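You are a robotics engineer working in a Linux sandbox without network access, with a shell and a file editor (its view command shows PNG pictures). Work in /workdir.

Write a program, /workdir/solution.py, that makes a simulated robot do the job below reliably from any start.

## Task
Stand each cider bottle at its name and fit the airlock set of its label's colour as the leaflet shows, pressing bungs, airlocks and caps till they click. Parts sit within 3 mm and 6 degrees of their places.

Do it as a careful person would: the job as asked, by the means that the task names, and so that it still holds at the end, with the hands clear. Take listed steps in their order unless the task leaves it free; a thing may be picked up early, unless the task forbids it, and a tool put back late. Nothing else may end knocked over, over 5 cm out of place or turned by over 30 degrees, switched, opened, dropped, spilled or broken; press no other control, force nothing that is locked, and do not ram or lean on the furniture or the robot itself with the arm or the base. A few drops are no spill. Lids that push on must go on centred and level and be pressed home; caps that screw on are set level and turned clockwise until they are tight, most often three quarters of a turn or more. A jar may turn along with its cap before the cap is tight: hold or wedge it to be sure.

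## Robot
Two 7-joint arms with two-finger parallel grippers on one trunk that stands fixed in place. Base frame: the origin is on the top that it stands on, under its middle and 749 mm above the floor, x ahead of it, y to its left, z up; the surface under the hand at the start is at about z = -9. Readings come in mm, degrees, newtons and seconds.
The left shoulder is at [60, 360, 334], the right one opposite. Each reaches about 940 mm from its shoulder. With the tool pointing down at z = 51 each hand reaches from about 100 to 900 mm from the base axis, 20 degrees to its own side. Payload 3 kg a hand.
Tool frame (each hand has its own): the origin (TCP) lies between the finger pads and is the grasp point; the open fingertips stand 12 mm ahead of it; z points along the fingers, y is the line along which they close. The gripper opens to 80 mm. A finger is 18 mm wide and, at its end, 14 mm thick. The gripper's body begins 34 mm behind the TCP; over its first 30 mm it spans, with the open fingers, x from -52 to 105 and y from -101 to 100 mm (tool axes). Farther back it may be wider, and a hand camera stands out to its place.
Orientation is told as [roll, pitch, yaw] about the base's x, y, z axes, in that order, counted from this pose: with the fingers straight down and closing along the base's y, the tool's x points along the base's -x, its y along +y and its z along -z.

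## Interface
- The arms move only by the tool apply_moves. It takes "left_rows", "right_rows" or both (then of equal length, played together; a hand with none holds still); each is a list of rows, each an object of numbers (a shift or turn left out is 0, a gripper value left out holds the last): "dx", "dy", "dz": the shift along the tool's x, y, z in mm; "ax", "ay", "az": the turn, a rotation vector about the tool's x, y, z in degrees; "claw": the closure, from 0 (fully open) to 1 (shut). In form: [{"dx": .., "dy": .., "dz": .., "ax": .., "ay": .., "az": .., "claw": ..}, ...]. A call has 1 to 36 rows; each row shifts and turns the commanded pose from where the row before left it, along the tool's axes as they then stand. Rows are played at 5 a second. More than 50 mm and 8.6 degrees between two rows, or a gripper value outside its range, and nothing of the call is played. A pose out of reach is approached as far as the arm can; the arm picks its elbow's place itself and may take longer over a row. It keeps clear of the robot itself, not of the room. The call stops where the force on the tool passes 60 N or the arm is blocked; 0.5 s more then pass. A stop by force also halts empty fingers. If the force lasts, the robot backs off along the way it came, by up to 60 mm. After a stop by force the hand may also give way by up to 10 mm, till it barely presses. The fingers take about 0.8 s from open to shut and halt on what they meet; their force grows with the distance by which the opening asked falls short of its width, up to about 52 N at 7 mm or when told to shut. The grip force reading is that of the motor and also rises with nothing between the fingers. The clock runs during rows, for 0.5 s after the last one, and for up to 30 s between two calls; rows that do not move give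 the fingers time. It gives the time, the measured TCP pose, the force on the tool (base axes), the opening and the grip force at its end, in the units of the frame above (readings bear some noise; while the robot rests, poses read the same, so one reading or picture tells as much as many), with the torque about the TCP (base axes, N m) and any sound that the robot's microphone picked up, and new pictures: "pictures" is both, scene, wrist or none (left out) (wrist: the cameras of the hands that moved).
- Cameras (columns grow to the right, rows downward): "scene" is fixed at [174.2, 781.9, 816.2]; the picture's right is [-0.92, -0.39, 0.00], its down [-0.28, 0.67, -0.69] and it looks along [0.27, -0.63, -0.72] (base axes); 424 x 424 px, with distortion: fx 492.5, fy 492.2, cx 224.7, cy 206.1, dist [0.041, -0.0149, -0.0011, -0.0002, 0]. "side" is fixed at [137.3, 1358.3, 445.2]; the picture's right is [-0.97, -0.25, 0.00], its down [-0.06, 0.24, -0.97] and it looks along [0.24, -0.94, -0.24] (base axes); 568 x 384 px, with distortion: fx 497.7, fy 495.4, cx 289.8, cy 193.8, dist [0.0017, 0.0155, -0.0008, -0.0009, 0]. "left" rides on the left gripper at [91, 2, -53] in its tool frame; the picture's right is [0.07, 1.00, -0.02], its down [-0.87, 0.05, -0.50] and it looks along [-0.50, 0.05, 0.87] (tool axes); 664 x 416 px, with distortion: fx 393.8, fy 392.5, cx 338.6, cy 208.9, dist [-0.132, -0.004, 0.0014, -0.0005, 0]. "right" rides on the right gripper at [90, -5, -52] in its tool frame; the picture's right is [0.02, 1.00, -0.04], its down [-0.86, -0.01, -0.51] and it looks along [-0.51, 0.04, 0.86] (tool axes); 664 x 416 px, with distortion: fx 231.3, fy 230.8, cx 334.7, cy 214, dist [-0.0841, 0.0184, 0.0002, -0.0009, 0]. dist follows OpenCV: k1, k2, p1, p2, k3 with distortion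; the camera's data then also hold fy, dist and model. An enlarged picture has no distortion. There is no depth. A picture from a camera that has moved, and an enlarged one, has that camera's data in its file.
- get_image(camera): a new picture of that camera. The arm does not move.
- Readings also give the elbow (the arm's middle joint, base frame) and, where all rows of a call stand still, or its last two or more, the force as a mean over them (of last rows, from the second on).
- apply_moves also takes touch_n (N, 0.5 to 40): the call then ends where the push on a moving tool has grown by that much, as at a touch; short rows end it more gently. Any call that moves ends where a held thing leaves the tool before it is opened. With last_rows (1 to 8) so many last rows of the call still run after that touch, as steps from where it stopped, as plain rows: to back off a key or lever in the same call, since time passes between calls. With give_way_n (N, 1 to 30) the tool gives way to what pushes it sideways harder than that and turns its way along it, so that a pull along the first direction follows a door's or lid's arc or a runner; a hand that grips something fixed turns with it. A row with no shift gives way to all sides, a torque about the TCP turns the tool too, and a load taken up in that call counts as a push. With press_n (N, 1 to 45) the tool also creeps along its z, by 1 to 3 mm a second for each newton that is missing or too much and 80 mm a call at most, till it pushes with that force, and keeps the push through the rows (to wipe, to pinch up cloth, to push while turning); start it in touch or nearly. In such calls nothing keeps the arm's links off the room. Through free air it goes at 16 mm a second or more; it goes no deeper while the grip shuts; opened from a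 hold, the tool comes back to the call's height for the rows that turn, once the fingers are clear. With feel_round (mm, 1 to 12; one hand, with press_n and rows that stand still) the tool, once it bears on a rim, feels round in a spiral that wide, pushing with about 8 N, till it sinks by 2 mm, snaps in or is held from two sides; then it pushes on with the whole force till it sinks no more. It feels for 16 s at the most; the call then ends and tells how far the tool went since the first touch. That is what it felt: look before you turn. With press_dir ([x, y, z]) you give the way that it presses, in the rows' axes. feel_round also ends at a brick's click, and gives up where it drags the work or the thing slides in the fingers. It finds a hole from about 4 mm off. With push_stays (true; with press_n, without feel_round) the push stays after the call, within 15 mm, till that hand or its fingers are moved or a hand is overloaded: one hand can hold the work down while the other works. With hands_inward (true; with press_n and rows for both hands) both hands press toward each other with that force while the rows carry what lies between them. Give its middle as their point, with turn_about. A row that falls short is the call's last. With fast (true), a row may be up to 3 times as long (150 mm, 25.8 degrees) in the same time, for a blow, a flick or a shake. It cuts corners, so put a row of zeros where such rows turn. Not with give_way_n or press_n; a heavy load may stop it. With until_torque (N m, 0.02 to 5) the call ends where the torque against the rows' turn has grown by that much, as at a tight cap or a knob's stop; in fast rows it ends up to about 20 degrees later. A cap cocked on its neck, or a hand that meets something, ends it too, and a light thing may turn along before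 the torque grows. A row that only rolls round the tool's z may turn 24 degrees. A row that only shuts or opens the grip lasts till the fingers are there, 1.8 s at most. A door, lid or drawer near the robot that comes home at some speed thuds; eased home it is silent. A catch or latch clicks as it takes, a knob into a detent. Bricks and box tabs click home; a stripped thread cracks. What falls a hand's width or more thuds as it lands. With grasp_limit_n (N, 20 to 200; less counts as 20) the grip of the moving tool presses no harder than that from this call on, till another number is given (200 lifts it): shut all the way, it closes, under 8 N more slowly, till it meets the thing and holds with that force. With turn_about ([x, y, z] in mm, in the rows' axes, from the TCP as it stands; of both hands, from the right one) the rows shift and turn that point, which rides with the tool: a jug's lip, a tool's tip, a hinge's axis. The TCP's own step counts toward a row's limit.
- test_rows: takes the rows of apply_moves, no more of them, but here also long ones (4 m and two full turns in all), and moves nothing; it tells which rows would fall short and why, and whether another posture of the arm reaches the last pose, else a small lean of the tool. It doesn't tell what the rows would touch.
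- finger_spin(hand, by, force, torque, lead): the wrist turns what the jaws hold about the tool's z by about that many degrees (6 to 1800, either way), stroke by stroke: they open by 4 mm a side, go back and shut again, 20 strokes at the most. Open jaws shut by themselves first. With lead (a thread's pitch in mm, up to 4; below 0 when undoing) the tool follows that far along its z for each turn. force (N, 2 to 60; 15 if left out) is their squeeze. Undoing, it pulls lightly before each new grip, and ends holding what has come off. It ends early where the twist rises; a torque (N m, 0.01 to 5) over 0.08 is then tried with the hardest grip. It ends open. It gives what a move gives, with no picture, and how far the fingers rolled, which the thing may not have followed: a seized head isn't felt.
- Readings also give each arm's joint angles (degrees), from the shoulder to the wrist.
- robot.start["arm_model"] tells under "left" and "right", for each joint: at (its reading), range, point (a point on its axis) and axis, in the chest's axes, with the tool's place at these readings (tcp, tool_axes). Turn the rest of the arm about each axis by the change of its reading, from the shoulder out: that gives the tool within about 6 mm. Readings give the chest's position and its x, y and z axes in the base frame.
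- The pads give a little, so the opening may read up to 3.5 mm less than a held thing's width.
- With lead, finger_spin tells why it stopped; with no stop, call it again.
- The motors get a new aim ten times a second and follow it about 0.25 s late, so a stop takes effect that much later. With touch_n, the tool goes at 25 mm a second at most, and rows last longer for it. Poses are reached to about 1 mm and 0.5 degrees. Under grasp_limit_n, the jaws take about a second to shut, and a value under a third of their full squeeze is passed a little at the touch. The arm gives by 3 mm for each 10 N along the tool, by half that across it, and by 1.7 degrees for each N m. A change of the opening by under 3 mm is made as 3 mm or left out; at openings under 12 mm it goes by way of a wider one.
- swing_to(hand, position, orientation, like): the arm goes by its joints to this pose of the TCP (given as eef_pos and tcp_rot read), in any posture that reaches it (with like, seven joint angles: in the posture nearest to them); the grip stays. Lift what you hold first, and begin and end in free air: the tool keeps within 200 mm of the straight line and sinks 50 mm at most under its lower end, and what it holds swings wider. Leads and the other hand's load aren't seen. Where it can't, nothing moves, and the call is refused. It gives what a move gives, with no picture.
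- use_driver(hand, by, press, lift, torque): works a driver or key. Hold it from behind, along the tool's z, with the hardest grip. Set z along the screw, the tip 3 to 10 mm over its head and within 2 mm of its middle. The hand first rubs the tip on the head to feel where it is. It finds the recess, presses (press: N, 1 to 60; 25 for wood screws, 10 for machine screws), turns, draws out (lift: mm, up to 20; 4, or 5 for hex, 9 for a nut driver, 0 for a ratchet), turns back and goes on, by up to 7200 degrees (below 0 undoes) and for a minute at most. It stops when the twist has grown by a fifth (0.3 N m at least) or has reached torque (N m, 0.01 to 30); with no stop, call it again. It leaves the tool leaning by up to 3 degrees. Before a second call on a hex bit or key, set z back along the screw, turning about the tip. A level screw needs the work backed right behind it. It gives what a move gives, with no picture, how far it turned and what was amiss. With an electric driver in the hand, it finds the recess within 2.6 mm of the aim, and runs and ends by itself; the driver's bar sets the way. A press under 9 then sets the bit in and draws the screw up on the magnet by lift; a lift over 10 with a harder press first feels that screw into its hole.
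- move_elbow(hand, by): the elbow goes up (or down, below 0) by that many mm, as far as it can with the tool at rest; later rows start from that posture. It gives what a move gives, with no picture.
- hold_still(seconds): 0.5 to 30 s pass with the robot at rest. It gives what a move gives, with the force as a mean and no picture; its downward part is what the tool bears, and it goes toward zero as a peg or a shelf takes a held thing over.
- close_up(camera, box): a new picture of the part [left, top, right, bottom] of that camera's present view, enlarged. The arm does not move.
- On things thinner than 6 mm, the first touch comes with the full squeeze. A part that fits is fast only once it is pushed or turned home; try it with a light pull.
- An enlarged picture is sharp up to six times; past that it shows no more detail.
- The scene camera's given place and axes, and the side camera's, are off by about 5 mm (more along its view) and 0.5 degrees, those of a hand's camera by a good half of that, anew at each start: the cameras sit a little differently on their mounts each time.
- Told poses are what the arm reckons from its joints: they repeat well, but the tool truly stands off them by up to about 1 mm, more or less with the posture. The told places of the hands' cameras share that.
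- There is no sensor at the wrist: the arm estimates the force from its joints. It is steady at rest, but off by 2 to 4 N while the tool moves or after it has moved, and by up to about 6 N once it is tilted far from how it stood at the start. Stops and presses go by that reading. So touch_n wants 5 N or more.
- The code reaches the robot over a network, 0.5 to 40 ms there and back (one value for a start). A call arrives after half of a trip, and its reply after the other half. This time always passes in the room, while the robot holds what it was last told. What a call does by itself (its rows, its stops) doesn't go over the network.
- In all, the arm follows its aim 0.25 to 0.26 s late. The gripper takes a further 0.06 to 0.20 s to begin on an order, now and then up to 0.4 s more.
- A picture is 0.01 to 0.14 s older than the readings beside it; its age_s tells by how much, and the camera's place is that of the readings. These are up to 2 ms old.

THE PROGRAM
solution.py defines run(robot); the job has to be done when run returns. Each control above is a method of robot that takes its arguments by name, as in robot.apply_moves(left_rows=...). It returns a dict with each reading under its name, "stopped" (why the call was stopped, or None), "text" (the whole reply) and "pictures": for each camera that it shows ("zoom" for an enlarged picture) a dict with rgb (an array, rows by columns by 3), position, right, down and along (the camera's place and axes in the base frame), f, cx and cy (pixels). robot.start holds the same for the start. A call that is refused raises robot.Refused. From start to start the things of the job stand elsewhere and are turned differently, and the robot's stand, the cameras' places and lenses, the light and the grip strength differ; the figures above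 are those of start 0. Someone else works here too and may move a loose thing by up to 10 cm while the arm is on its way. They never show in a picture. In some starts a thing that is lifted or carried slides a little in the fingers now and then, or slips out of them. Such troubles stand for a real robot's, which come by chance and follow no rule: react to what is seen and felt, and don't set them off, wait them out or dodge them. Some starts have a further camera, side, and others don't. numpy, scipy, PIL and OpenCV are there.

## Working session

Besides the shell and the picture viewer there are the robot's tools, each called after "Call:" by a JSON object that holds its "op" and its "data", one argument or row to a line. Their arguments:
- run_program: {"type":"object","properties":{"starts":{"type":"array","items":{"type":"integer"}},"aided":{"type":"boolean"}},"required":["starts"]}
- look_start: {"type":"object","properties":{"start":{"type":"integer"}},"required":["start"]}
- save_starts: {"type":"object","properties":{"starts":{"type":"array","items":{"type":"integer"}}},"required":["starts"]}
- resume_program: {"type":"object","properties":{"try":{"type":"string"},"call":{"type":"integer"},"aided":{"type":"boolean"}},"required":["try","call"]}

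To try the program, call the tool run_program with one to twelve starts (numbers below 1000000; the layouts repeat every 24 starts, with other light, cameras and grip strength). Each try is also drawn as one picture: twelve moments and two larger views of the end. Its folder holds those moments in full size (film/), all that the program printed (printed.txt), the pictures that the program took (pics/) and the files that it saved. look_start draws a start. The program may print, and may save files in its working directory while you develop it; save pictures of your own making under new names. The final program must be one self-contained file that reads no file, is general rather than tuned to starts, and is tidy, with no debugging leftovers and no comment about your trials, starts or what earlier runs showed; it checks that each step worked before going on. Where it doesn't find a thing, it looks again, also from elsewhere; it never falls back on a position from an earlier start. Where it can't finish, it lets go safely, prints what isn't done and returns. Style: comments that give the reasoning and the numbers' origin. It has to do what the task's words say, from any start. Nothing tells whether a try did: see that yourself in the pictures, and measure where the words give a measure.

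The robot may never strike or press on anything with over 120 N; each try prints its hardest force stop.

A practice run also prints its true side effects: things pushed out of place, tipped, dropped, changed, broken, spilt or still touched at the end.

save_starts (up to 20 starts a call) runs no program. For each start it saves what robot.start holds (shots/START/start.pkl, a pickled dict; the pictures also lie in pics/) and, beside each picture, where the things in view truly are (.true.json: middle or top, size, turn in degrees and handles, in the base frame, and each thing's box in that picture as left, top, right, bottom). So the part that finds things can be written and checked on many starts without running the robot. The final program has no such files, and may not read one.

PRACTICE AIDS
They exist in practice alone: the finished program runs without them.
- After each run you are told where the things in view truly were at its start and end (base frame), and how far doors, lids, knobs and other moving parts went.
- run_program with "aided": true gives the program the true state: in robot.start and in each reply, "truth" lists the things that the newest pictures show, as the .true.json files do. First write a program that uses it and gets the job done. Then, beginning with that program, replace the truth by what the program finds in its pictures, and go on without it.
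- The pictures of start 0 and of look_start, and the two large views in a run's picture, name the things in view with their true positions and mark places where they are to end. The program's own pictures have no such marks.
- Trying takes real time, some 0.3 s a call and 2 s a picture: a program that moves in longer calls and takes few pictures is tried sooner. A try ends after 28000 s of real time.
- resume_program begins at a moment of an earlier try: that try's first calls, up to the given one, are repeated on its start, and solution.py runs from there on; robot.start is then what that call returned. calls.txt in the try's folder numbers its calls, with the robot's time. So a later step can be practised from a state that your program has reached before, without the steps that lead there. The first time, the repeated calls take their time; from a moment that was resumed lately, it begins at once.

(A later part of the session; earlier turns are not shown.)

```bash
cd /workdir && ls src dev tools data runs && wc -l src/* && cat src/00_head* src/10_geometry* src/20_arm* src/30_picture*
```

```text
data:
cal0.pkl
e0.pkl
p0.pkl
s0.pkl
s1.pkl
s2.pkl
v0.pkl
v3.pkl
v5.pkl
v6.pkl

dev:
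common.py
exp1.py
exp2.py
log.py
survey.py
survey2.py
swingtest.py

runs:
003_start0
004_start0
005_start5
006_start0
007_start0
008_start0
008_start1
008_start2
009_start0
009_start3
009_start5
009_start6
010_start0
011_start0
012_start0
012_start1
012_start2
012_start5

src:
00_head.py
10_geometry.py
20_arm.py
30_picture.py
35_things.py
40_fit.py
45_room.py
50_find.py
60_hand.py
65_survey.py
70_plan.py
80_job.py

tools:
base.py
build.py
dat.py
lg.sh
ls_truth.py
m.py
mont.py
plot_layouts.py
sol.py
tile.py
   14 src/00_head.py
  109 src/10_geometry.py
  156 src/20_arm.py
   87 src/30_picture.py
  181 src/35_things.py
  114 src/40_fit.py
  103 src/45_room.py
  147 src/50_find.py
  249 src/60_hand.py
  138 src/65_survey.py
   86 src/70_plan.py
  176 src/80_job.py
 1560 total
"""Stand three cider bottles in their caddy and fit their airlock sets.

Units are mm, degrees and newtons; places are in the base frame unless a name says otherwise.
"""
from contextlib import suppress
from dataclasses import dataclass, replace

import cv2
import numpy as np
from scipy import ndimage
from scipy.optimize import linear_sum_assignment
from scipy.spatial.distance import cdist
from scipy.spatial.transform import Rotation


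# ---------------------------------------------------------------------------------------------
# Geometry
# ---------------------------------------------------------------------------------------------

X, Y, UP = np.eye(3)
FINGERS_DOWN = np.diag([-1.0, 1.0, -1.0])  # the tool's axes at roll = pitch = yaw = 0


class Trouble(Exception):
    """A step did not work out; the caller may look again and repeat it."""


def unit(v):
    return v / np.maximum(np.linalg.norm(v, axis=-1, keepdims=True), 1e-12)


def turn(axis, degrees):
    """Rotation matrices about one unit axis, for a number or an array of angles."""
    a = np.radians(degrees)[..., None, None]
    cross = np.cross(np.eye(3), axis)
    return np.eye(3) + np.sin(a) * cross + (1 - np.cos(a)) * (cross @ cross)


def from_rotvec(degrees):
    return Rotation.from_rotvec(degrees, degrees=True).as_matrix()


def to_rotvec(matrix):
    return Rotation.from_matrix(matrix).as_rotvec(degrees=True)


def apply(matrices, vectors):
    return (matrices @ np.asarray(vectors, float)[..., None])[..., 0]


def inverse(matrices):
    return np.swapaxes(matrices, -1, -2)


def angle_between(a, b):
    return np.degrees(np.arccos(np.clip(np.sum(unit(a) * unit(b), -1), -1, 1)))


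def angle_about(axis, a, b):
    """The turn about the axis that takes a into the half plane of b."""
    return np.degrees(np.arctan2(np.cross(a, b) @ axis, np.sum(a * b, -1) - (a @ axis) * (b @ axis)))


def frame_along(axis):
    """Axes (as columns) whose z is the given one and whose y is level."""
    y = np.cross(UP, axis)
    y = unit(y) if np.linalg.norm(y) > 1e-6 else Y
    return np.column_stack([np.cross(y, axis), y, axis])


def level_grid(corners, step, z=0.0):
    xs, ys = (np.arange(low, high + step / 2, step) for low, high in np.transpose(corners))
    return np.stack(np.meshgrid(xs, ys, z, indexing="ij"), -1)[:, :, 0]


@dataclass
class Cylinder:
    foot: np.ndarray
    axis: np.ndarray
    radius: float
    length: float

    def bound(self):
        return self.foot + self.axis * self.length / 2, np.hypot(self.radius, self.length / 2)

    def distance(self, points):
        d = points - self.foot
        h = d @ self.axis
        across = np.sqrt(np.maximum(np.sum(d * d, -1) - h * h, 0)) - self.radius
        along = np.abs(h - self.length / 2) - self.length / 2
        return np.hypot(np.maximum(across, 0), np.maximum(along, 0)) + np.minimum(np.maximum(across, along), 0)


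@dataclass
class Box:
    middle: np.ndarray
    axes: np.ndarray
    half: np.ndarray

    def bound(self):
        return self.middle, np.linalg.norm(self.half)

    def distance(self, points):
        d = np.abs((points - self.middle) @ self.axes) - self.half
        return np.linalg.norm(np.maximum(d, 0), axis=-1) + np.minimum(d.max(-1), 0)


FAR = 40.0  # gaps wider than this are all equally good, which saves computing them


def gaps(solids, centres, radii):
    """For each sphere (centres: ... x n x 3), its distance from the nearest solid, up to FAR."""
    flat = centres.reshape(-1, 3)
    sizes = np.broadcast_to(radii, centres.shape[:-1]).ravel()
    out = np.full(len(flat), FAR)
    if solids:
        middles, reaches = map(np.array, zip(*(solid.bound() for solid in solids)))
        close = cdist(middles, flat) < reaches[:, None] + sizes + FAR
        for solid, near in zip(solids, close):
            if near.any():
                out[near] = np.minimum(out[near], solid.distance(flat[near]) - sizes[near])
    return out.reshape(centres.shape[:-1])


# ---------------------------------------------------------------------------------------------
# The robot's body: kinematics, and spheres that cover it
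# ---------------------------------------------------------------------------------------------

FINGERTIP = 12.0  # ahead of the TCP, from the robot's data
FULL_OPENING = 80.0

# Rows of x, y, z, radius in the tool's frame. The robot's data give only a box round the gripper,
# too coarse for work between bottles, so its outline was measured in pictures from the side.
HAND_BODY = np.array(
    [(x, y, -45, 11.5) for x in (-9, 9) for y in np.linspace(-91, 91, 13)]  # the slim lower edge
    + [(0, y, -72, 32) for y in np.linspace(-76, 76, 7)]
    + [(-41, y, z, 15) for y in (-8, 8) for z in (-54, -75)]  # the block opposite the camera
    + [(95, 0, -64, 24), (62, 0, -82, 16)]  # the camera and its stalk
    + [(0, 0, -135, 48), (0, 68, -115, 34), (68, 0, -115, 34)],  # the flange and its lug
    float)


def hand_spheres(opening):
    """Centres and radii of the spheres that cover the hand at this opening; fingers come first."""
    finger = [(x, opening / 2 + y, z, r) for y, z, r, xs in (
        (3.5, 8.5, 3.5, (-5.5, 5.5)), (10.5, 8.5, 3.5, (-5.5, 5.5)), (7.5, 0, 7.5, (-2.5, 2.5)),
        (13, -13, 8, (-2.5, 2.5)), (17, -26, 10, (-2, 2))) for x in xs]
    rows = np.vstack([finger, np.array(finger) * (1, -1, 1, 1), HAND_BODY])
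    return rows[:, :3], rows[:, 3]


FINGER_SPHERES = 20


def stand_solids():
    """The parts of the robot that never move: both arms' plates and feet, and the mast."""
    solids = [Cylinder(np.array([0.0, 0, -20]), UP, 58, 100),
              Box(np.array([-15.0, 0, 95]), np.eye(3), np.array([98.0, 30, 22])),
              Cylinder(np.array([0.0, 0, 100]), unit(np.array([-0.23, 0, 1])), 26, 900)]
    for y in (-360.0, 360.0):
        solids += [Box(np.array([30, y, -10]), np.eye(3), np.array([130.0, 98, 11])),
                   Cylinder(np.array([60, y, 0]), UP, 74, 60),
                   Cylinder(np.array([60, y, 0]), UP, 62, 290),
                   Cylinder(np.array([0, y, 0]), UP, 97, 35),
                   Cylinder(np.array([-10, y, 0]), UP, 80, 125)]
    return solids


def two_turns(a, b, start, end, branch):
    """Angles with turn(a, first) turn(b, second) start = end, for axes at right angles."""
    on_a, on_b = end @ a, start @ b
    rest = np.sum(start * start, -1) - on_a ** 2 - on_b ** 2
    side = branch * np.sqrt(np.where(rest >= 0, rest, np.nan))
    middle = on_a[:, None] * a + on_b[:, None] * b + side[:, None] * np.cross(a, b)
    return angle_about(a, middle, end), angle_about(b, start, middle)


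class Arm:
    """One arm's kinematics, from robot.start["arm_model"]. Postures are rows of seven angles."""

    LIMIT_MARGIN = 7.0  # left to the arm's own choice of elbow during rows

    def __init__(self, model, chest):
        self.at = np.array(model["at"])
        self.low, self.high = np.array(model["range"]).T
        self.points = np.array(model["point"]) + chest
        self.axes = unit(np.array(model["axis"]))
        self.tcp = np.array(model["tcp"]) + chest
        self.tool = Rotation.from_matrix(np.array(model["tool_axes"]).T).as_matrix()
        p, a = self.points, self.axes
        shoulder, elbow, wrist = p[1], p[3], p[5]
        forearm = a[4] * ((elbow - wrist) @ a[4])
        back = -self.tool[:, 2]
        # (joint that carries it, centre, radius); the links are 110 to 125 mm thick in pictures.
        spheres = [(0, shoulder + k * a[1], 64) for k in (-68, 0, 68)]
        spheres += [(1, shoulder + k * (p[2] - shoulder), 66) for k in (0.3, 0.55, 0.8)]
        spheres += [(2, elbow + k * a[3], 60) for k in (-55, 0, 55)]
        spheres += [(4, wrist + k * forearm, 62) for k in (0.8, 0.6)]
        spheres += [(4, wrist + k * forearm - side * a[5], r)
                    for k, side, r in ((0.45, 50, 50), (0.3, 82, 38), (0.16, 85, 40), (0, 78, 52))]
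        spheres += [(5, wrist, 56)] + [(5, self.tcp + k * back, 50) for k in (180, 215, 245)]
        self.carriers, self.centres, self.radii = map(np.array, zip(*spheres))

    def links(self, postures):
        """Rotation and shift of each link from where it is in the model."""
        rotation, shift = np.eye(3), np.zeros(3)
        rotations, shifts = [], []
        for i in range(7):
            joint = turn(self.axes[i], postures[:, i] - self.at[i])
            shift = shift + apply(rotation, self.points[i] - joint @ self.points[i])
            rotation = rotation @ joint
            rotations.append(rotation)
            shifts.append(shift)
        return np.stack(rotations, 1), np.stack(shifts, 1)

    def forward(self, postures):
        """The tool's places and axes, and the centres of the links' spheres."""
        rotations, shifts = self.links(postures)
        spheres = apply(rotations[:, self.carriers], self.centres) + shifts[:, self.carriers]
        return rotations[:, 6] @ self.tcp + shifts[:, 6], rotations[:, 6] @ self.tool, spheres

    def solve(self, places, axes, step=4.0):
        """All postures that reach the poses, with the last joint on a grid: (pose numbers, postures).

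        With the last joint fixed, the wrist's place is known; its distance from the shoulder gives
        the elbow's angle, and the two joint groups at wrist and shoulder follow in closed form.
        """
        p, a = self.points, self.axes
        shoulder, wrist = p[1], p[5]
        grid = np.arange(self.low[6] + 12, self.high[6] - 11, step) - self.at[6]
        pose, t7 = np.repeat(np.arange(len(places)), len(grid)), np.tile(grid, len(places))
        r7 = (axes @ self.tool.T)[pose]
        r6 = r7 @ turn(a[6], -t7)
        to_shoulder = shoulder - (places[pose] + r7 @ (p[6] - self.tcp) + r6 @ (wrist - p[6]))
        u, v = wrist - p[3], shoulder - p[3]
        cosine = (u @ u + v @ v - np.sum(to_shoulder ** 2, -1)) / (2 * np.sqrt((u @ u) * (v @ v)))
        folded = angle_about(a[3], u, v)
        t4 = folded - np.sign(folded) * np.degrees(np.arccos(np.clip(cosine, -1, 1)))
        # Past a cosine of -0.94 the arm is nearly stretched and rows would spin the elbow.
        keep = (cosine > -0.94) & (t4 + self.at[3] < self.high[3] - self.LIMIT_MARGIN)
        pose, t7, t4, r6, to_shoulder = pose[keep], t7[keep], t4[keep], r6[keep], to_shoulder[keep]
        r4 = turn(a[3], t4)
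        found = []
        for wrist_branch in (1, -1):
            t5, t6 = two_turns(a[4], a[5], apply(inverse(r6), to_shoulder), inverse(r4) @ v - u, wrist_branch)
            r3 = r6 @ inverse(r4 @ turn(a[4], t5) @ turn(a[5], t6))
            for branch in (1, -1):
                t1, t2 = two_turns(a[0], a[1], np.tile(a[2], (len(r3), 1)), r3 @ a[2], branch)
                t3 = angle_about(a[2], a[1], inverse(turn(a[0], t1) @ turn(a[1], t2)) @ r3 @ a[1])
                found.append(np.column_stack([t1, t2, t3, t4, t5, t6, t7]))
        middle = (self.low + self.high) / 2
        postures = (np.vstack(found) + self.at - middle + 180) % 360 - 180 + middle
        keep = self.allowed(postures, self.LIMIT_MARGIN)
        keep &= (np.abs(postures[:, [0, 2, 4]]) < (150, 110, 125)).all(1)  # one family: elbow above
        return np.tile(pose, 4)[keep], postures[keep]

    def allowed(self, postures, margin):
        # Beyond 135 degrees in the sixth joint the hand folds against the forearm.
        return ((postures > self.low + margin) & (postures < self.high - margin)).all(-1) & (postures[..., 5] < 135)

    def awkwardness(self, postures):
        """Near zero for an upright elbow with every joint well inside its range."""
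        room = np.minimum(postures - self.low, self.high - postures)
        twist = (postures[:, 2] / 70) ** 2 + (postures[:, 4] / 80) ** 2 + (postures[:, 0] / 150) ** 2
        return 6 * np.exp(-room / 9).sum(1) + twist + 2 * np.exp((45 - postures[:, 3]) / 10)

    def follow(self, postures, places, axes, rounds=3):
        """The postures nearest to the given ones that reach nearby poses, as rows would find them."""
        for _ in range(rounds):
            rotations, shifts = self.links(postures)
            tcp, tool = rotations[:, 6] @ self.tcp + shifts[:, 6], rotations[:, 6] @ self.tool
            joint_axes = apply(rotations, self.axes)
            levers = tcp[:, None] - apply(rotations, self.points) - shifts
            jacobian = inverse(np.concatenate([np.cross(joint_axes, levers) / 300, joint_axes], -1))
            error = np.hstack([(places - tcp) / 300, np.radians(to_rotvec(axes @ inverse(tool)))])
            weights = np.linalg.solve(jacobian @ inverse(jacobian) + 1e-4 * np.eye(6), error[..., None])
            postures = postures + np.degrees(inverse(jacobian) @ weights)[..., 0].clip(-25, 25)
        return postures


# ---------------------------------------------------------------------------------------------
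# Pictures
# ---------------------------------------------------------------------------------------------

def without_cast(rgb):
    """The picture with its commonest nearly grey colour, as a rule the table's, made truly grey."""
    pixels = rgb[::4, ::4].reshape(-1, 3)
    pixels = np.log(pixels[(pixels.min(1) > 40) & (pixels.max(1) < 250)].astype(float))
    chroma, cast = pixels - pixels.mean(1, keepdims=True), np.zeros(3)
    for window in (0.1, 0.08, 0.06, 0.04, 0.04):  # casts reach 0.15; the light wood lies 0.3 from grey
        weights = np.exp(-np.sum((chroma - cast) ** 2, 1) / (2 * window ** 2))
        cast = cast + weights @ (chroma - cast) / (weights.sum() + 20)
    return (rgb * np.exp(cast.max() - cast)).round().clip(0, 255).astype(np.uint8)


@dataclass
class Picture:
    rgb: np.ndarray
    position: np.ndarray
    axes: np.ndarray  # columns: right, down, along
    focal: np.ndarray
    centre: np.ndarray
    dist: np.ndarray
    hidden: np.ndarray = None  # pixels that show the robot itself

    @staticmethod
    def of(data):
        axes = Rotation.from_matrix(np.column_stack([data["right"], data["down"], data["along"]])).as_matrix()
        return Picture(without_cast(data["rgb"]), np.array(data["position"], float), axes,
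                       np.array([data["f"], data.get("fy", data["f"])]), np.array([data["cx"], data["cy"]]),
                       np.array(data.get("dist", np.zeros(5)), float))

    @property
    def size(self):
        return np.array(self.rgb.shape[1::-1])

    def corrected(self, error):
        """The same picture with the camera shifted and turned, in its own axes, by six numbers."""
        return replace(self, position=self.position + self.axes @ error[:3], axes=self.axes @ from_rotvec(error[3:]))

    def carried(self, place, axes):
        """The same camera, so far told in a frame that has this place and these axes."""
        return replace(self, position=place + axes @ self.position, axes=axes @ self.axes)

    def depth(self, points):
        return (points - self.position) @ self.axes[:, 2]

    def project(self, points):
        local = (points - self.position) @ self.axes
        x, y = np.moveaxis(local[..., :2] / np.maximum(local[..., 2:], 1e-3), -1, 0)
        k1, k2, p1, p2, k3 = self.dist
        # The lens's polynomial folds back outside the picture, so it is held at its corner's value.
        r2 = np.minimum(x * x + y * y, 1.3 * np.sum((self.size / 2 / self.focal) ** 2))
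        gain = 1 + r2 * (k1 + r2 * (k2 + r2 * k3)) + np.clip(2 * p1 * y + 2 * p2 * x, -0.02, 0.02)
        return np.stack([x * gain + p2 * r2, y * gain + p1 * r2], -1) * self.focal + self.centre

    def rays(self, pixels):
        flat = ((np.asarray(pixels, float) - self.centre) / self.focal).reshape(-1, 1, 2)
        ideal = cv2.undistortPointsIter(flat, np.eye(3), self.dist, None, None, (cv2.TERM_CRITERIA_COUNT, 20, 0))
        rays = np.column_stack([ideal[:, 0], np.ones(len(flat))]) @ self.axes.T
        return unit(rays).reshape(np.shape(pixels)[:-1] + (3,))

    def at_height(self, pixels, z):
        rays = self.rays(pixels)
        return self.position + rays * (z - self.position[2]) / np.minimum(rays[..., 2:], -1e-3)

    def shows(self, pixels, border=2):
        inside = ((pixels >= border) & (pixels <= self.size - 1 - border)).all(-1)
        if self.hidden is not None:
            columns, rows = np.moveaxis(np.clip(pixels, 0, self.size - 1).round().astype(int), -1, 0)
            inside &= ~self.hidden[rows, columns]
        return inside

    def cover(self, centres, radii):
        """The pixels that show any of these spheres (worked out on every fourth, for speed)."""
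        columns, rows = np.meshgrid(np.arange(1.5, self.size[0], 4), np.arange(1.5, self.size[1], 4))
        to = centres - self.position
        ahead = self.rays(np.stack([columns, rows], -1)) @ to.T
        hit = (ahead > 0) & (np.sum(to * to, -1) - ahead ** 2 < radii ** 2) & (np.sum(to * to, -1) > (radii + 8) ** 2)
        return cv2.resize(hit.any(-1).astype(np.float32), tuple(map(int, self.size))) > 0.2


def sample(image, pixels):
    """Values of an image at a two-dimensional array of pixel places."""
    return cv2.remap(image, pixels.astype(np.float32), None, cv2.INTER_LINEAR, borderMode=cv2.BORDER_REPLICATE)
```

```bash
cd /workdir && cat src/35_things* src/40_fit*
```

```text
# ---------------------------------------------------------------------------------------------
# The things of the job
# ---------------------------------------------------------------------------------------------

# Sizes were measured in enlarged pictures and are those that go with a caddy 300 mm long. The whole
# kit is larger or smaller by one factor, which is found from the caddy.
# Outlines of the turned parts: (radius, height) from the foot's rim to the top's rim.
PROFILES = {
    "bottle": np.array([(27, 0), (30.5, 5), (30.9, 34), (30.9, 82), (30.5, 92), (29, 102), (25, 110), (16, 123),
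                        (14.6, 129), (14.6, 143), (15.8, 144.5), (15.8, 149), (15, 150)]),
    "bung": np.array([(8.5, 0), (10.1, 9), (10.1, 13.99), (14, 14), (14, 25), (13, 26)]),
    "airlock": np.array([(3.3, 0), (4.4, 5), (4.4, 21.29), (12.9, 21.3), (16.5, 24.7), (16.5, 45.6), (16.5, 83.3)]),
    "bell": np.array([(10.5, 0), (11.4, 1), (11.4, 33), (10.4, 34)]),
    "cap": np.array([(19.8, 0), (19.8, 11), (18.8, 12)]),
}
PAINTED = {"bottle": 102, "airlock": 45.6}  # clear above this height
LABEL = (34, 82)  # the heights of its edges
BORDERS = {"bottle": LABEL, "airlock": (45.6,)}  # heights at which the colour changes
SUNK = {"bottle": 24, "bung": 14, "airlock": 21.3, "bell": 53, "cap": 9}  # how deep it sits in what takes it


@dataclass(eq=False)
class Part:
    kind: str
    colour: str
    foot: np.ndarray  # the middle of its lower end
    axis: np.ndarray
    scale: float
    state: str = "missing"  # or loose, held, fitted
    clicked: bool = False
    squash: tuple = (0.0, 0.0, 0.0)  # in a grip: along the jaws, by the share of its width that it has lost

    def __str__(self):
        return f"{self.colour} {self.kind}"

    @property
    def paint(self):
        return "cider" if self.kind == "bottle" else self.colour

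    @property
    def length(self):
        return PROFILES[self.kind][-1, 1] * self.scale

    @property
    def radius(self):
        return PROFILES[self.kind][:, 0].max() * self.scale

    @property
    def middle(self):
        return self.foot + self.axis * self.length / 2

    @property
    def top(self):
        return self.foot + self.axis * self.length

    def radius_at(self, height):
        radii, heights = PROFILES[self.kind].T * self.scale
        return np.interp(height, heights, radii, left=0, right=0)

    def carried(self, place, axes):
        """The same part, so far told in a frame that has this place and these axes."""
        return replace(self, foot=place + axes @ self.foot, axis=axes @ self.axis, squash=axes @ self.squash)

    def seen_from(self, place, axes):
        return self.carried(-axes.T @ place, axes.T)

    def solids(self):
        """A stack of cylinders that holds the part."""
        radii, heights = PROFILES[self.kind].T * self.scale
        steps = (0, *{"bottle": (6, 7), "bung": (2,), "airlock": (2,)}.get(self.kind, ()), len(radii) - 1)
        return [Cylinder(self.foot + self.axis * heights[a], self.axis, radii[a:b + 1].max(), heights[b] - heights[a])
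                for a, b in zip(steps, steps[1:])]

    def spheres(self):
        """Small spheres just under the part's surface."""
        heights = np.linspace(2, self.length - 2, int(self.length / 18) + 2)
        ring = turn(self.axis, np.arange(0, 360, 60)) @ frame_along(self.axis)[:, 0]
        centres = self.foot + heights[:, None, None] * self.axis + (self.radius_at(heights) - 2)[:, None, None] * ring
        return centres.reshape(-1, 3), np.full(centres.size // 3, 3.0)

    def surroundings(self, margin):
        """Corners of a box round the part, to aim a close-up by."""
        signs = np.array([(x, y, z) for x in (-1, 1) for y in (-1, 1) for z in (-1, 1)])
        half = np.array([self.radius, self.radius, self.length / 2]) + margin
        return self.middle + (signs * half) @ frame_along(self.axis).T

    def take_along(self, other, points):
        """Where points of this part get to when it is moved to the other one's place."""
        rotation = Rotation.from_rotvec(np.cross(self.axis, other.axis)).as_matrix()
        return other.foot + (points - self.foot) @ rotation.T * other.scale / self.scale

    def outline(self, eye, painted=False):
        """Points on the part's silhouette as seen from the eye, and its outward normals there."""
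        profile = PROFILES[self.kind]
        profile = (profile[profile[:, 1] <= PAINTED.get(self.kind, np.inf)] if painted else profile) * self.scale
        frame = frame_along(self.axis)
        eye = (eye - self.foot) @ frame
        spacing = self.radius / 10
        sides = np.diff(np.vstack([(0, 0), profile, (0, profile[-1, 1])]), axis=0)
        normals = unit(sides[:, ::-1] * (1, -1))

        def revolve(radial, height, angle):
            return np.column_stack(np.broadcast_arrays(radial * np.cos(angle), radial * np.sin(angle), height))

        points, tangents, outward = [], [], []
        for i, (radius, height) in enumerate(profile):
            # A rim is on the silhouette where just one of its two faces looks at the eye.
            angle = np.linspace(0, 2 * np.pi, int(2 * np.pi * radius / spacing) + 1, endpoint=False)
            rim, below, above = (revolve(*v, angle) for v in ((radius, height), normals[i], normals[i + 1]))
            on = (np.sum(below * (eye - rim), -1) > 0) != (np.sum(above * (eye - rim), -1) > 0)
            on &= sides[i, 0] * sides[i + 1, 1] > sides[i, 1] * sides[i + 1, 0]
            if not painted and PROFILES[self.kind][i, 1] in BORDERS.get(self.kind, ()):
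                on = np.sum(below * (eye - rim), -1) > 0
            points += [rim[on]]
            tangents += [revolve(1, 0, angle[on] + np.pi / 2)]
            outward += [(below + above)[on]]
            # A cone is on it along the two lines where the view grazes it.
            across, up = normals[i + 1]
            cosine = (across * radius + up * (height - eye[2])) / max(across * np.hypot(*eye[:2]), 1e-9)
            count = int(np.linalg.norm(sides[i + 1]) / spacing)
            if abs(cosine) < 1 and count:
                line = profile[i] + (np.arange(count)[:, None] + 0.5) / count * sides[i + 1]
                for angle in np.arctan2(eye[1], eye[0]) + np.array([-1, 1]) * np.arccos(cosine):
                    points += [revolve(*line.T, angle)]
                    tangents += [revolve(*sides[i + 1], np.full(count, angle))]
                    outward += [revolve(across, up, np.full(count, angle))]
        points, tangents, outward = map(np.vstack, (points, tangents, outward))
        sight = unit(eye - points)
        normals = unit(np.cross(tangents, sight))
        normals *= np.sign(np.sum(normals * outward, -1))[:, None]
        # Keep those whose line of sight, moved out a little, misses the rest of the part.
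        ray = (points + 0.5 * normals)[:, None] + np.linspace(-3, 3, 61)[:, None] * self.radius * sight[:, None]
        free = (np.hypot(ray[..., 0], ray[..., 1]) >= np.interp(ray[..., 2], *profile.T[::-1], left=0, right=0)).all(1)
        free &= (self.state != "fitted") | (points[:, 2] > SUNK[self.kind] * self.scale - 0.5)
        points = points[free] @ frame.T
        return self.foot + points - np.outer(points @ self.squash, unit(self.squash)), normals[free] @ frame.T


CADDY_SIZE = np.array([300.0, 100.0, 32.0])
RACK_SIZE = np.array([181.0, 60.0, 30.0])  # the wooden holder that airlocks may stand in
WELL_PITCH, WELL_RADIUS = 100.0, 32.3


@dataclass(eq=False)
class Block:
    """The caddy or the airlocks' rack."""
    size: np.ndarray
    top: np.ndarray  # the middle of its upper face
    yaw: float
    scale: float

    @property
    def axes(self):
        return turn(UP, self.yaw)

    def at(self, local):
        return self.top + np.asarray(local, float) @ self.axes.T * self.scale

    def solids(self):
        return [Box(self.at((0, 0, -self.size[2] / 2)), self.axes, self.size * self.scale / 2)]

    def take_along(self, other, points):
        return other.at((points - self.top) @ self.axes / self.scale)

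    def outline(self, eye):
        """Points and normals on the upper face's edges that stand against the table, and on the wells' rims."""
        points, normals = [np.zeros((0, 3))], [np.zeros((0, 3))]
        for normal in (X, -X, Y, -Y):
            middle, along = normal * self.size / 2, np.cross(UP, normal) * self.size / 2
            if (eye - self.at(middle)) @ self.axes @ normal < 0:
                line = middle + np.linspace(-0.92, 0.92, int(np.linalg.norm(along) / 2))[:, None] * along
                points += [line]
                normals += [np.tile(normal, (len(line), 1))]
        if self.size is CADDY_SIZE:
            ring = turn(UP, np.arange(0, 360, 8)) @ X
            points += [well * WELL_PITCH * X + WELL_RADIUS * ring for well in (-1, 0, 1)]
            normals += [ring] * 3
        points, normals = self.at(np.vstack(points)), np.vstack(normals) @ self.axes.T
        return points, unit(np.cross(np.cross(UP, normals), eye - points))


# ---------------------------------------------------------------------------------------------
# Measuring: fitting outlines to the edges in pictures
# ---------------------------------------------------------------------------------------------

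# Brightness counts for less than colour, since shadows and the table's grain change only the former.
EDGE_CHANNELS = np.array([(0.25, 0.25, 0.25), (1, -1, 0), (0.5, 0.5, -1)], np.float32)


def find_edges(picture, points, normals, reach):
    """Look up to reach mm across an outline for the picture's edge.

    Gives the outline's points that are in view, the edges' pixels, the outline's normals in the
    picture (scaled to mm per pixel) and how distinct each edge is, from 0 to 1.
    """
    pixels = picture.project(points)
    ahead = picture.project(points + 0.1 * np.cross(normals, unit(points - picture.position))) - pixels
    across = unit(ahead[:, ::-1] * (1, -1))
    density = np.abs(np.sum((picture.project(points + 0.1 * normals) - pixels) * across, -1)) / 0.1
    span = np.maximum(reach * density, 2.5)[:, None]
    seen = picture.shows(pixels + span * across) & picture.shows(pixels - span * across) & (picture.depth(points) > 20)
    points, pixels, across, density, span = points[seen], pixels[seen], across[seen], density[seen], span[seen]
    if not seen.any():
        return points, pixels, across, density
    steps = np.linspace(-1.15, 1.15, 47)
    lines = pixels[:, None] + (span * steps)[..., None] * across[:, None]
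    aside = (across[:, ::-1] * (1, -1) * np.maximum(0.2 * density, 0.7)[:, None])[:, None]
    values = np.mean([sample(picture.rgb, lines + k * aside) for k in (-2, -1, 0, 1, 2)], 0) @ EDGE_CHANNELS.T
    blur = max(0.7 / (0.05 * np.median(span)), 1.0)  # 0.7 pixels, in steps along the line
    slope = np.linalg.norm(ndimage.gaussian_filter1d(values, blur, axis=1, order=1, mode="nearest"), axis=-1) * blur
    peak = (slope[:, 1:-1] >= slope[:, :-2]) & (slope[:, 1:-1] >= slope[:, 2:])
    best = 1 + np.argmax(peak * np.sqrt(slope[:, 1:-1]) * np.exp(-0.6 * steps[1:-1] ** 2), 1)
    before, at, after = (slope[np.arange(len(best)), best + k] for k in (-1, 0, 1))
    offset = steps[best] + 0.05 * np.clip((after - before) / np.maximum(4 * at - 2 * before - 2 * after, 1e-6), -1, 1)
    distinct = peak.any(1) * at ** 2 / (at ** 2 + 3.0 ** 2)  # grain alone gives slopes of about 1
    return points, pixels + offset[:, None] * span * across, across / density[:, None], distinct


def fit_edges(scene, spread, reaches, start=None):
    """Find the numbers for which outlines lie on the pictures' edges.

    scene(numbers) gives pairs of picture and thing; spread is how far from zero each number is
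    expected to be. Gives the numbers and the share of the visible outlines that lies on edges.
    """
    spread = np.asarray(spread, float)
    numbers = np.zeros(len(spread)) if start is None else np.array(start, float)
    agreement = 0.0
    for reach in reaches:
        pairs = scene(numbers)
        edges = [find_edges(picture, *thing.outline(picture.position), reach) for picture, thing in pairs]

        def misses(values):
            return np.concatenate([np.sum((picture.project(old.take_along(new, points)) - pixels) * normals, -1)
                                   for (_, old), (picture, new), (points, pixels, normals, _)
                                   in zip(pairs, scene(values), edges)])

        miss = misses(numbers)
        if len(miss) < 12:
            return numbers, 0.0
        jacobian = np.column_stack([(misses(numbers + 0.01 * step) - miss) / 0.01 for step in np.diag(spread)])
        distinct = np.concatenate([edge[3] for edge in edges])
        pixel = np.concatenate([np.linalg.norm(edge[2], axis=1) for edge in edges])
        tolerance = np.maximum(reach / 4, 0.5 * pixel)
        change = np.zeros(len(spread))
        for widening in (3, 2, 1.4, 1, 1):  # edges that belong to something else drop out step by step
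            left = miss + jacobian @ change
            weight = distinct / (1 + (left / (widening * tolerance)) ** 2) ** 2 / (0.2 ** 2 + pixel ** 2)
            change = -np.linalg.solve(jacobian.T @ (weight[:, None] * jacobian) + np.eye(len(spread)),
                                      jacobian.T @ (weight * miss) + numbers / spread)
        numbers = numbers + change * spread
        agreement = np.mean((np.abs(miss + jacobian @ change) < np.maximum(0.3, pixel)) & (distinct > 0.2))
    return numbers, agreement


def calibrate(caddy, views):
    """Fit the caddy's place and size and both cameras' errors to views of it: (hand number, picture).

    The spreads are the stated errors of a hand's camera; each view may also be off by the
    few tenths of a millimetre by which the told pose changes with the posture.
    """
    def scene(numbers):
        block = replace(caddy, top=caddy.top + numbers[:3], yaw=caddy.yaw + numbers[3], scale=caddy.scale + numbers[4])
        cameras, shifts = numbers[5:17].reshape(2, 6), numbers[17:].reshape(-1, 3)
        return [(picture.corrected(cameras[hand]).carried(shift, np.eye(3)), block)
                for (hand, picture), shift in zip(views, shifts)]

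    spread = [20, 20, 10, 5, 0.05] + 2 * [3, 3, 4, 0.3, 0.3, 0.3] + 3 * len(views) * [0.15]
    numbers, agreement = fit_edges(scene, spread, (12, 8, 5, 3, 2, 1.5))
    return scene(numbers)[0][1], numbers[5:17].reshape(2, 6), agreement


def fit_block(block, pictures, reaches):
    """The block moved on the table to where the pictures show it, and how well they agree."""
    def scene(numbers):
        return [(picture, replace(block, top=block.top + numbers[:3], yaw=block.yaw + numbers[3]))
                for picture in pictures]

    numbers, agreement = fit_edges(scene, [reaches[0], reaches[0], 0.5, reaches[0] / 2], reaches)
    return scene(numbers)[0][1], agreement


def fit_part(part, pictures, shifts, turns):
    """The part moved to where the pictures show it, and how well they agree.

    shifts and turns (about its middle) are the ways in which it can be off, each as long as is likely.
    """
    def scene(numbers):
        shift, rotation = numbers[:len(shifts)] @ shifts, from_rotvec(numbers[len(shifts):] @ turns)
        moved = part.carried(part.middle + shift - rotation @ part.middle, rotation)
        return [(picture, moved) for picture in pictures]

    numbers, agreement = fit_edges(scene, np.ones(len(shifts) + len(turns)), (5, 3.5, 2.5, 1.5, 1))
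    return scene(numbers)[0][1], agreement
```

```bash
cd /workdir && cat src/45_room* src/50_find*
```

```text
# ---------------------------------------------------------------------------------------------
# The room: what the arms have to keep clear of
# ---------------------------------------------------------------------------------------------

WORKPLACE = np.array([(-60.0, -780), (860, 780)])  # the corners of what the hands can reach of the table


def depth_map(first, second):
    """Stereo from two pictures a sidestep apart: a rectified picture and its points (NaN if unmatched)."""
    step = second.position - first.position
    down = unit(np.cross(first.axes[:, 2], step))
    axes = np.column_stack([unit(step), down, np.cross(unit(step), down)])
    # With a 50 mm step and this focal length, disparities of 8 to 120 pixels span 1500 to 100 mm.
    focal, least, count = 240, 8, 112
    columns, rows = np.meshgrid(np.arange(-300 - count, 300), np.arange(-300, 300))
    rays = np.stack([columns, rows, np.full(rows.shape, focal)], -1) @ axes.T
    images, valid = [], []
    for picture in (first, second):
        pixels = picture.project(picture.position + rays)
        shown = picture.shows(pixels).astype(np.uint8)
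        images.append(sample(cv2.GaussianBlur(picture.rgb, (0, 0), 0.7), pixels) * shown[..., None])
        valid.append(cv2.erode(shown, np.ones((9, 9))) > 0)
    # The smoothness weights are those that OpenCV recommends for colour and a 5 pixel window.
    matcher = cv2.StereoSGBM_create(least, count, 5, P1=600, P2=2400, disp12MaxDiff=1, uniquenessRatio=15,
                                    speckleWindowSize=150, speckleRange=1, mode=cv2.STEREO_SGBM_MODE_HH)
    disparity = np.maximum(matcher.compute(*images) / 16, 1)
    partner = (np.arange(columns.shape[1]) - disparity).round().astype(int).clip(0)
    matched = (disparity > least + 1) & valid[0] & np.take_along_axis(valid[1], partner, 1)
    points = first.position + rays * np.where(matched, np.linalg.norm(step) / disparity, np.nan)[..., None]
    centre = -np.array([columns[0, 0], rows[0, 0]])
    return Picture(images[0], first.position, axes, np.full(2, focal), centre, np.zeros(5)), points.astype(np.float32)


def agreed_points(maps):
    """The points of several depth maps, less those that more of the others see through than confirm."""
    points = np.vstack([cloud[::2, ::2].reshape(-1, 3) for _, cloud in maps])
    points = points[(points > Room.LOW - 60 * UP).all(1) & (points < Room.HIGH).all(1)]
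    votes = np.zeros(len(points))
    for picture, cloud in maps:
        pixels, depth = picture.project(points), picture.depth(points)
        seen = picture.shows(pixels) & (depth > 100)
        columns, rows = pixels[seen].round().astype(int).T
        beyond = picture.depth(cloud[rows, columns]) / depth[seen] - 1
        votes[seen] += 1.0 * (np.abs(beyond) < 0.04) - (beyond > 0.06)  # a pixel of disparity is 4 %
    return points[votes >= 1]


class Room:
    """The table's height, the job's things as solids, and everything else as a grid of distances."""

    LOW, HIGH, CELL = np.array([-200.0, -1000, 0]), np.array([1100.0, 1000, 700]), 10.0

    def __init__(self):
        self.table = 5.0  # until it is measured: the stated -9, and the robot may stand 1 cm lower
        self.parts, self.caddy, self.rack = [], None, None
        self.stand = stand_solids()
        # Until it has been seen, nothing is trusted below the height at which the hands begin.
        self.unseen = [Box(np.array([750.0, 0, 0]), np.eye(3), np.array([400.0, 1000, 370])),
                       Box(np.array([0.0, 0, 0]), np.eye(3), np.array([400.0, 1000, 250]))]
        self.relief = self.tabletop = self.clutter = None

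    @property
    def things(self):
        return self.parts + [block for block in (self.caddy, self.rack) if block]

    def map_table(self, points):
        """The table's height, the mean height of the low things on it, and how far it extends."""
        self.table = np.median(points[np.abs(points[:, 2]) < 40, 2])
        points = points[points[:, 2] < 100]
        edges = [np.arange(low - 2.5, high + 5, 5) for low, high in WORKPLACE.T]
        counts = np.histogram2d(*points[:, :2].T, edges)[0]
        sums = np.histogram2d(*points[:, :2].T, edges, weights=points[:, 2] - self.table)[0]
        self.relief = sums / np.where(counts, counts, np.nan)
        bare = ndimage.uniform_filter(1.0 * (np.abs(self.relief) < 15), 7) > 0.4
        self.tabletop = ndimage.grey_closing(bare, 25)  # closes over things up to 125 mm wide

    def on_table(self, places):
        cells = np.moveaxis((places[..., :2] - WORKPLACE[0]) / 5, -1, 0)
        return ndimage.map_coordinates(self.tabletop, cells, order=0)

    def map_clutter(self, points):
        """Take the points that belong to no known thing as the tops of columns that stand on the table."""
        known = self.stand + [solid for thing in self.things for solid in thing.solids()]
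        points = points[points[:, 2] > self.table + 25]  # the table's own points scatter by up to 20 mm
        points = points[gaps(known, points, 0.0) > 25]
        edges = [np.arange(low, high + 1, self.CELL) for low, high in zip(self.LOW, self.HIGH)]
        patches, _ = ndimage.label(np.histogramdd(points, edges)[0] > 0, np.ones((3, 3, 3)))
        # Mismatches make small patches, or flat ones in the lowest 60 mm.
        real = (np.bincount(patches.ravel()) >= 40) & np.isin(np.arange(patches.max() + 1), patches[..., 6:])
        filled = np.maximum.accumulate((real[patches] & (patches > 0))[..., ::-1], axis=2)[..., ::-1]
        filled[0, 0, 0] = True  # distances need something to be measured from
        self.clutter = (ndimage.distance_transform_edt(~filled) * self.CELL).astype(np.float32)
        self.unseen = []

    def gaps(self, centres, radii, skip=()):
        solids = self.stand + self.unseen + [s for thing in self.things if thing not in skip for s in thing.solids()]
        gap = gaps(solids, centres, radii)
        if self.clutter is not None:
            cells = np.moveaxis((centres - self.LOW) / self.CELL - 0.5, -1, 0)
            gap = np.minimum(gap, ndimage.map_coordinates(self.clutter, cells, order=1, mode="nearest") - radii)
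        return gap


# ---------------------------------------------------------------------------------------------
# Finding things
# ---------------------------------------------------------------------------------------------

COLOURS = ("green", "yellow", "red")


def tint(rgb, paint):
    """How much pixels are of the paint: a part's own come out about 1 higher than the grey table's."""
    r, g, b = np.moveaxis(rgb.astype(np.float32), -1, 0)
    if paint == "white":
        return np.log(np.minimum(np.minimum(r, g), b) + 10) / np.log(1.5)
    if paint == "red":
        lead = (r - np.maximum(g, b)) / 0.35
    elif paint == "green":
        lead = (g - np.maximum(r, b)) / 0.2
    elif paint == "yellow":
        lead = (np.minimum(r, g) - np.abs(r - g) / 2 - b) / 0.3
    else:  # any cider or label
        lead = (np.maximum(r, g) - b) / 0.2
    return np.clip(lead / (np.maximum(r, g) + 20) - 0.15, 0, 2 if paint == "yellow" else 1)  # the rack is half yellow


def contrast(part, pictures, shifts=np.zeros((1, 3)), blur=1.5):
    """For each shift of the part, how much more of its colour lies just inside its outline than outside."""
    total, weight = np.zeros(len(shifts)), np.full(len(shifts), 0.01)
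    for picture in pictures:
        depth = picture.depth(part.middle)
        if depth > 30 and picture.shows(picture.project(part.surroundings(0))).any():
            points, normals = (array[::2] for array in part.outline(picture.position, painted=True))
            step = max(blur, part.radius / 8, 1.3 * depth / picture.focal[0])
            inner, outer = (picture.project(points + shifts[:, None] + k * step * normals) for k in (-1, 1))
            seen = picture.shows(outer) / step / len(points)
            rise = tint(sample(picture.rgb, inner), part.paint) - tint(sample(picture.rgb, outer), part.paint)
            total += np.sum(rise.clip(-1, 1) * seen, 1)
            weight += np.sum(seen, 1)
    return total / weight


def colour_spots(room, pictures, paint, corners):
    """The places on the table where the pictures, laid over each other, show a spot of the paint; best first."""
    height, width = (70, 90) if paint == "cider" else (22, 50)
    grid = level_grid(corners, 4, room.table + height)
    total, weight = np.zeros((2,) + grid.shape[:2])
    for picture in pictures:
        pixels = picture.project(grid)
        seen = picture.shows(pixels) * (picture.depth(grid) > 30) * unit(picture.position - grid)[..., 2] ** 6
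        values = np.maximum(tint(sample(picture.rgb, pixels), paint), np.median(tint(picture.rgb[::4, ::4], paint)))
        # The top hat drops what is wider than a part: grass, the watering can, the leaflet.
        total += ndimage.white_tophat(values, width // 4) * seen
        weight += seen
    spots = ndimage.gaussian_filter(total / (weight + 0.01), width / 36)
    peaks = (spots == ndimage.maximum_filter(spots, 9)) & (spots > 0.1) & room.on_table(grid)
    places = grid[peaks][np.argsort(-spots[peaks])]
    return places[gaps(room.stand, places, 0.0) > 0] - height * UP


def resting_poses(part, spot, room):
    """The ways in which the part can rest with its coloured body over this spot of the table."""
    def pose(axis, middle_height):
        middle = {"airlock": 33 * part.scale}.get(part.kind, part.length / 2)
        return replace(part, axis=axis, foot=spot + UP * middle_height(middle) - axis * middle)

    if part.kind != "airlock":
        yield pose(UP, lambda middle: middle)
    if part.kind == "airlock" and room.rack and gaps(room.rack.solids(), spot[None] + 10 * UP, 0.0)[0] < 0:
        yield pose(UP, lambda middle: middle + (RACK_SIZE[2] - SUNK["airlock"]) * part.scale)
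    elif part.kind == "airlock":
        for axis in turn(UP, np.arange(0, 360, 20.0)) @ X:
            yield pose(axis, lambda middle: part.radius)


def best_match(poses, pictures, reach):
    """Of these poses, each shifted level by up to reach mm, the one with the best contrast: (contrast, pose)."""
    def shifted(pose, reach):
        shifts = level_grid([(-reach, -reach), (reach, reach)], reach / 3).reshape(-1, 3)
        scores = contrast(pose, pictures, shifts, blur=max(1.5, reach / 4))
        return scores.max(), replace(pose, foot=pose.foot + shifts[scores.argmax()])

    def turned(pose, angle):
        rotation, pivot = turn(UP, angle), pose.foot + 0.4 * pose.length * pose.axis
        return pose.carried(pivot - rotation @ pivot, rotation)

    rough = sorted((shifted(pose, reach) for pose in poses), key=lambda match: -match[0])[:3]
    fine = [shifted(turned(pose, angle), reach / 4) for _, pose in rough
            for angle in ((0.0,) if abs(pose.axis[2]) > 0.9 else (-7.0, 0.0, 7.0))]
    return max(fine, key=lambda match: match[0])


def nearest_views(pictures, spot, count=6):
    seen = [picture for picture in pictures if picture.depth(spot) > 30 and picture.shows(picture.project(spot))]
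    return sorted(seen, key=lambda picture: np.linalg.norm(picture.position - spot) ** 2 / picture.focal[0])[:count]


def find_parts(room, pictures, wanted, corners, least):
    """Move the wanted parts to where the pictures show them; gives the contrasts of those that were found."""
    spots = {paint: colour_spots(room, pictures, paint, corners) for paint in {part.paint for part in wanted}}
    matches = []
    for part in {str(part): part for part in wanted}.values():
        # Many things are white or brown like cider, few have the plastic's colours.
        for spot in spots[part.paint][:8 if part.paint in COLOURS else 30]:
            views = nearest_views(pictures, spot + 20 * UP)
            score, pose = best_match(resting_poses(part, spot, room), views, max(12, 0.8 * part.radius))
            if part.kind != "bottle" or COLOURS[label_tints(pose, pictures).argmax()] == part.colour:
                matches.append((score, pose))
    found = {}
    for score, pose in sorted(matches, key=lambda match: -match[0]):
        missing = [part for part in wanted if part not in found]
        taken = [solid for part in room.parts if part not in missing for solid in part.solids()]
        alike = [part for part in missing if str(part) == str(pose)]
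        if alike and score > least and gaps(taken, pose.middle[None], 0.0)[0] > 3:
            alike[0].foot, alike[0].axis = pose.foot, pose.axis
            found[alike[0]] = score
    return found


def label_tints(bottle, pictures):
    """How much the bottle's label is of each of the colours."""
    normals = turn(UP, np.arange(0, 360, 10.0)) @ X
    heights = np.linspace(*LABEL, 10)[1:-1] * bottle.scale
    points = bottle.foot + heights[:, None, None] * UP + bottle.radius * normals
    total, weight = np.zeros(3), 1e-6
    for picture in pictures:
        pixels = picture.project(points)
        facing = np.sum(unit(picture.position - points) * normals, -1).clip(0) ** 2
        facing *= picture.shows(pixels) * (picture.depth(points) > 30)
        total += [np.sum(tint(sample(picture.rgb, pixels), colour) * facing) for colour in COLOURS]
        weight += facing.sum()
    return total / weight


def find_block(room, pictures, size, scale):
    """Find the caddy or the rack as a patch of its size and height, then fit it to the pictures."""
    grid = level_grid(WORKPLACE, 5, room.table + 15)
    raised = np.nan_to_num(1.5 - np.abs(room.relief - size[2]) / 10, nan=-0.5).clip(-0.5, 1)
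    raised[gaps(room.stand + (room.caddy.solids() if room.caddy else []), grid, 0.0) < 5] = -0.5
    offsets = level_grid([(-180, -180), (180, 180)], 5)
    best = (-np.inf, None)
    for yaw in np.arange(0, 180, 4.0):
        outside = Box(np.zeros(3), turn(UP, yaw), size * scale / 2).distance(offsets)
        scores = cv2.filter2D(raised, -1, (outside < 0) - 0.5 * ((outside > 5) & (outside < 20)))
        cell = np.unravel_index(scores.argmax(), scores.shape)
        block = Block(size, grid[cell] + (size[2] * scale - 15) * UP, yaw, scale)
        best = max(best, (scores[cell], block), key=lambda match: match[0])
    return fit_block(best[1], nearest_views(pictures, best[1].top, 10), (14, 10, 6, 4, 3))
```

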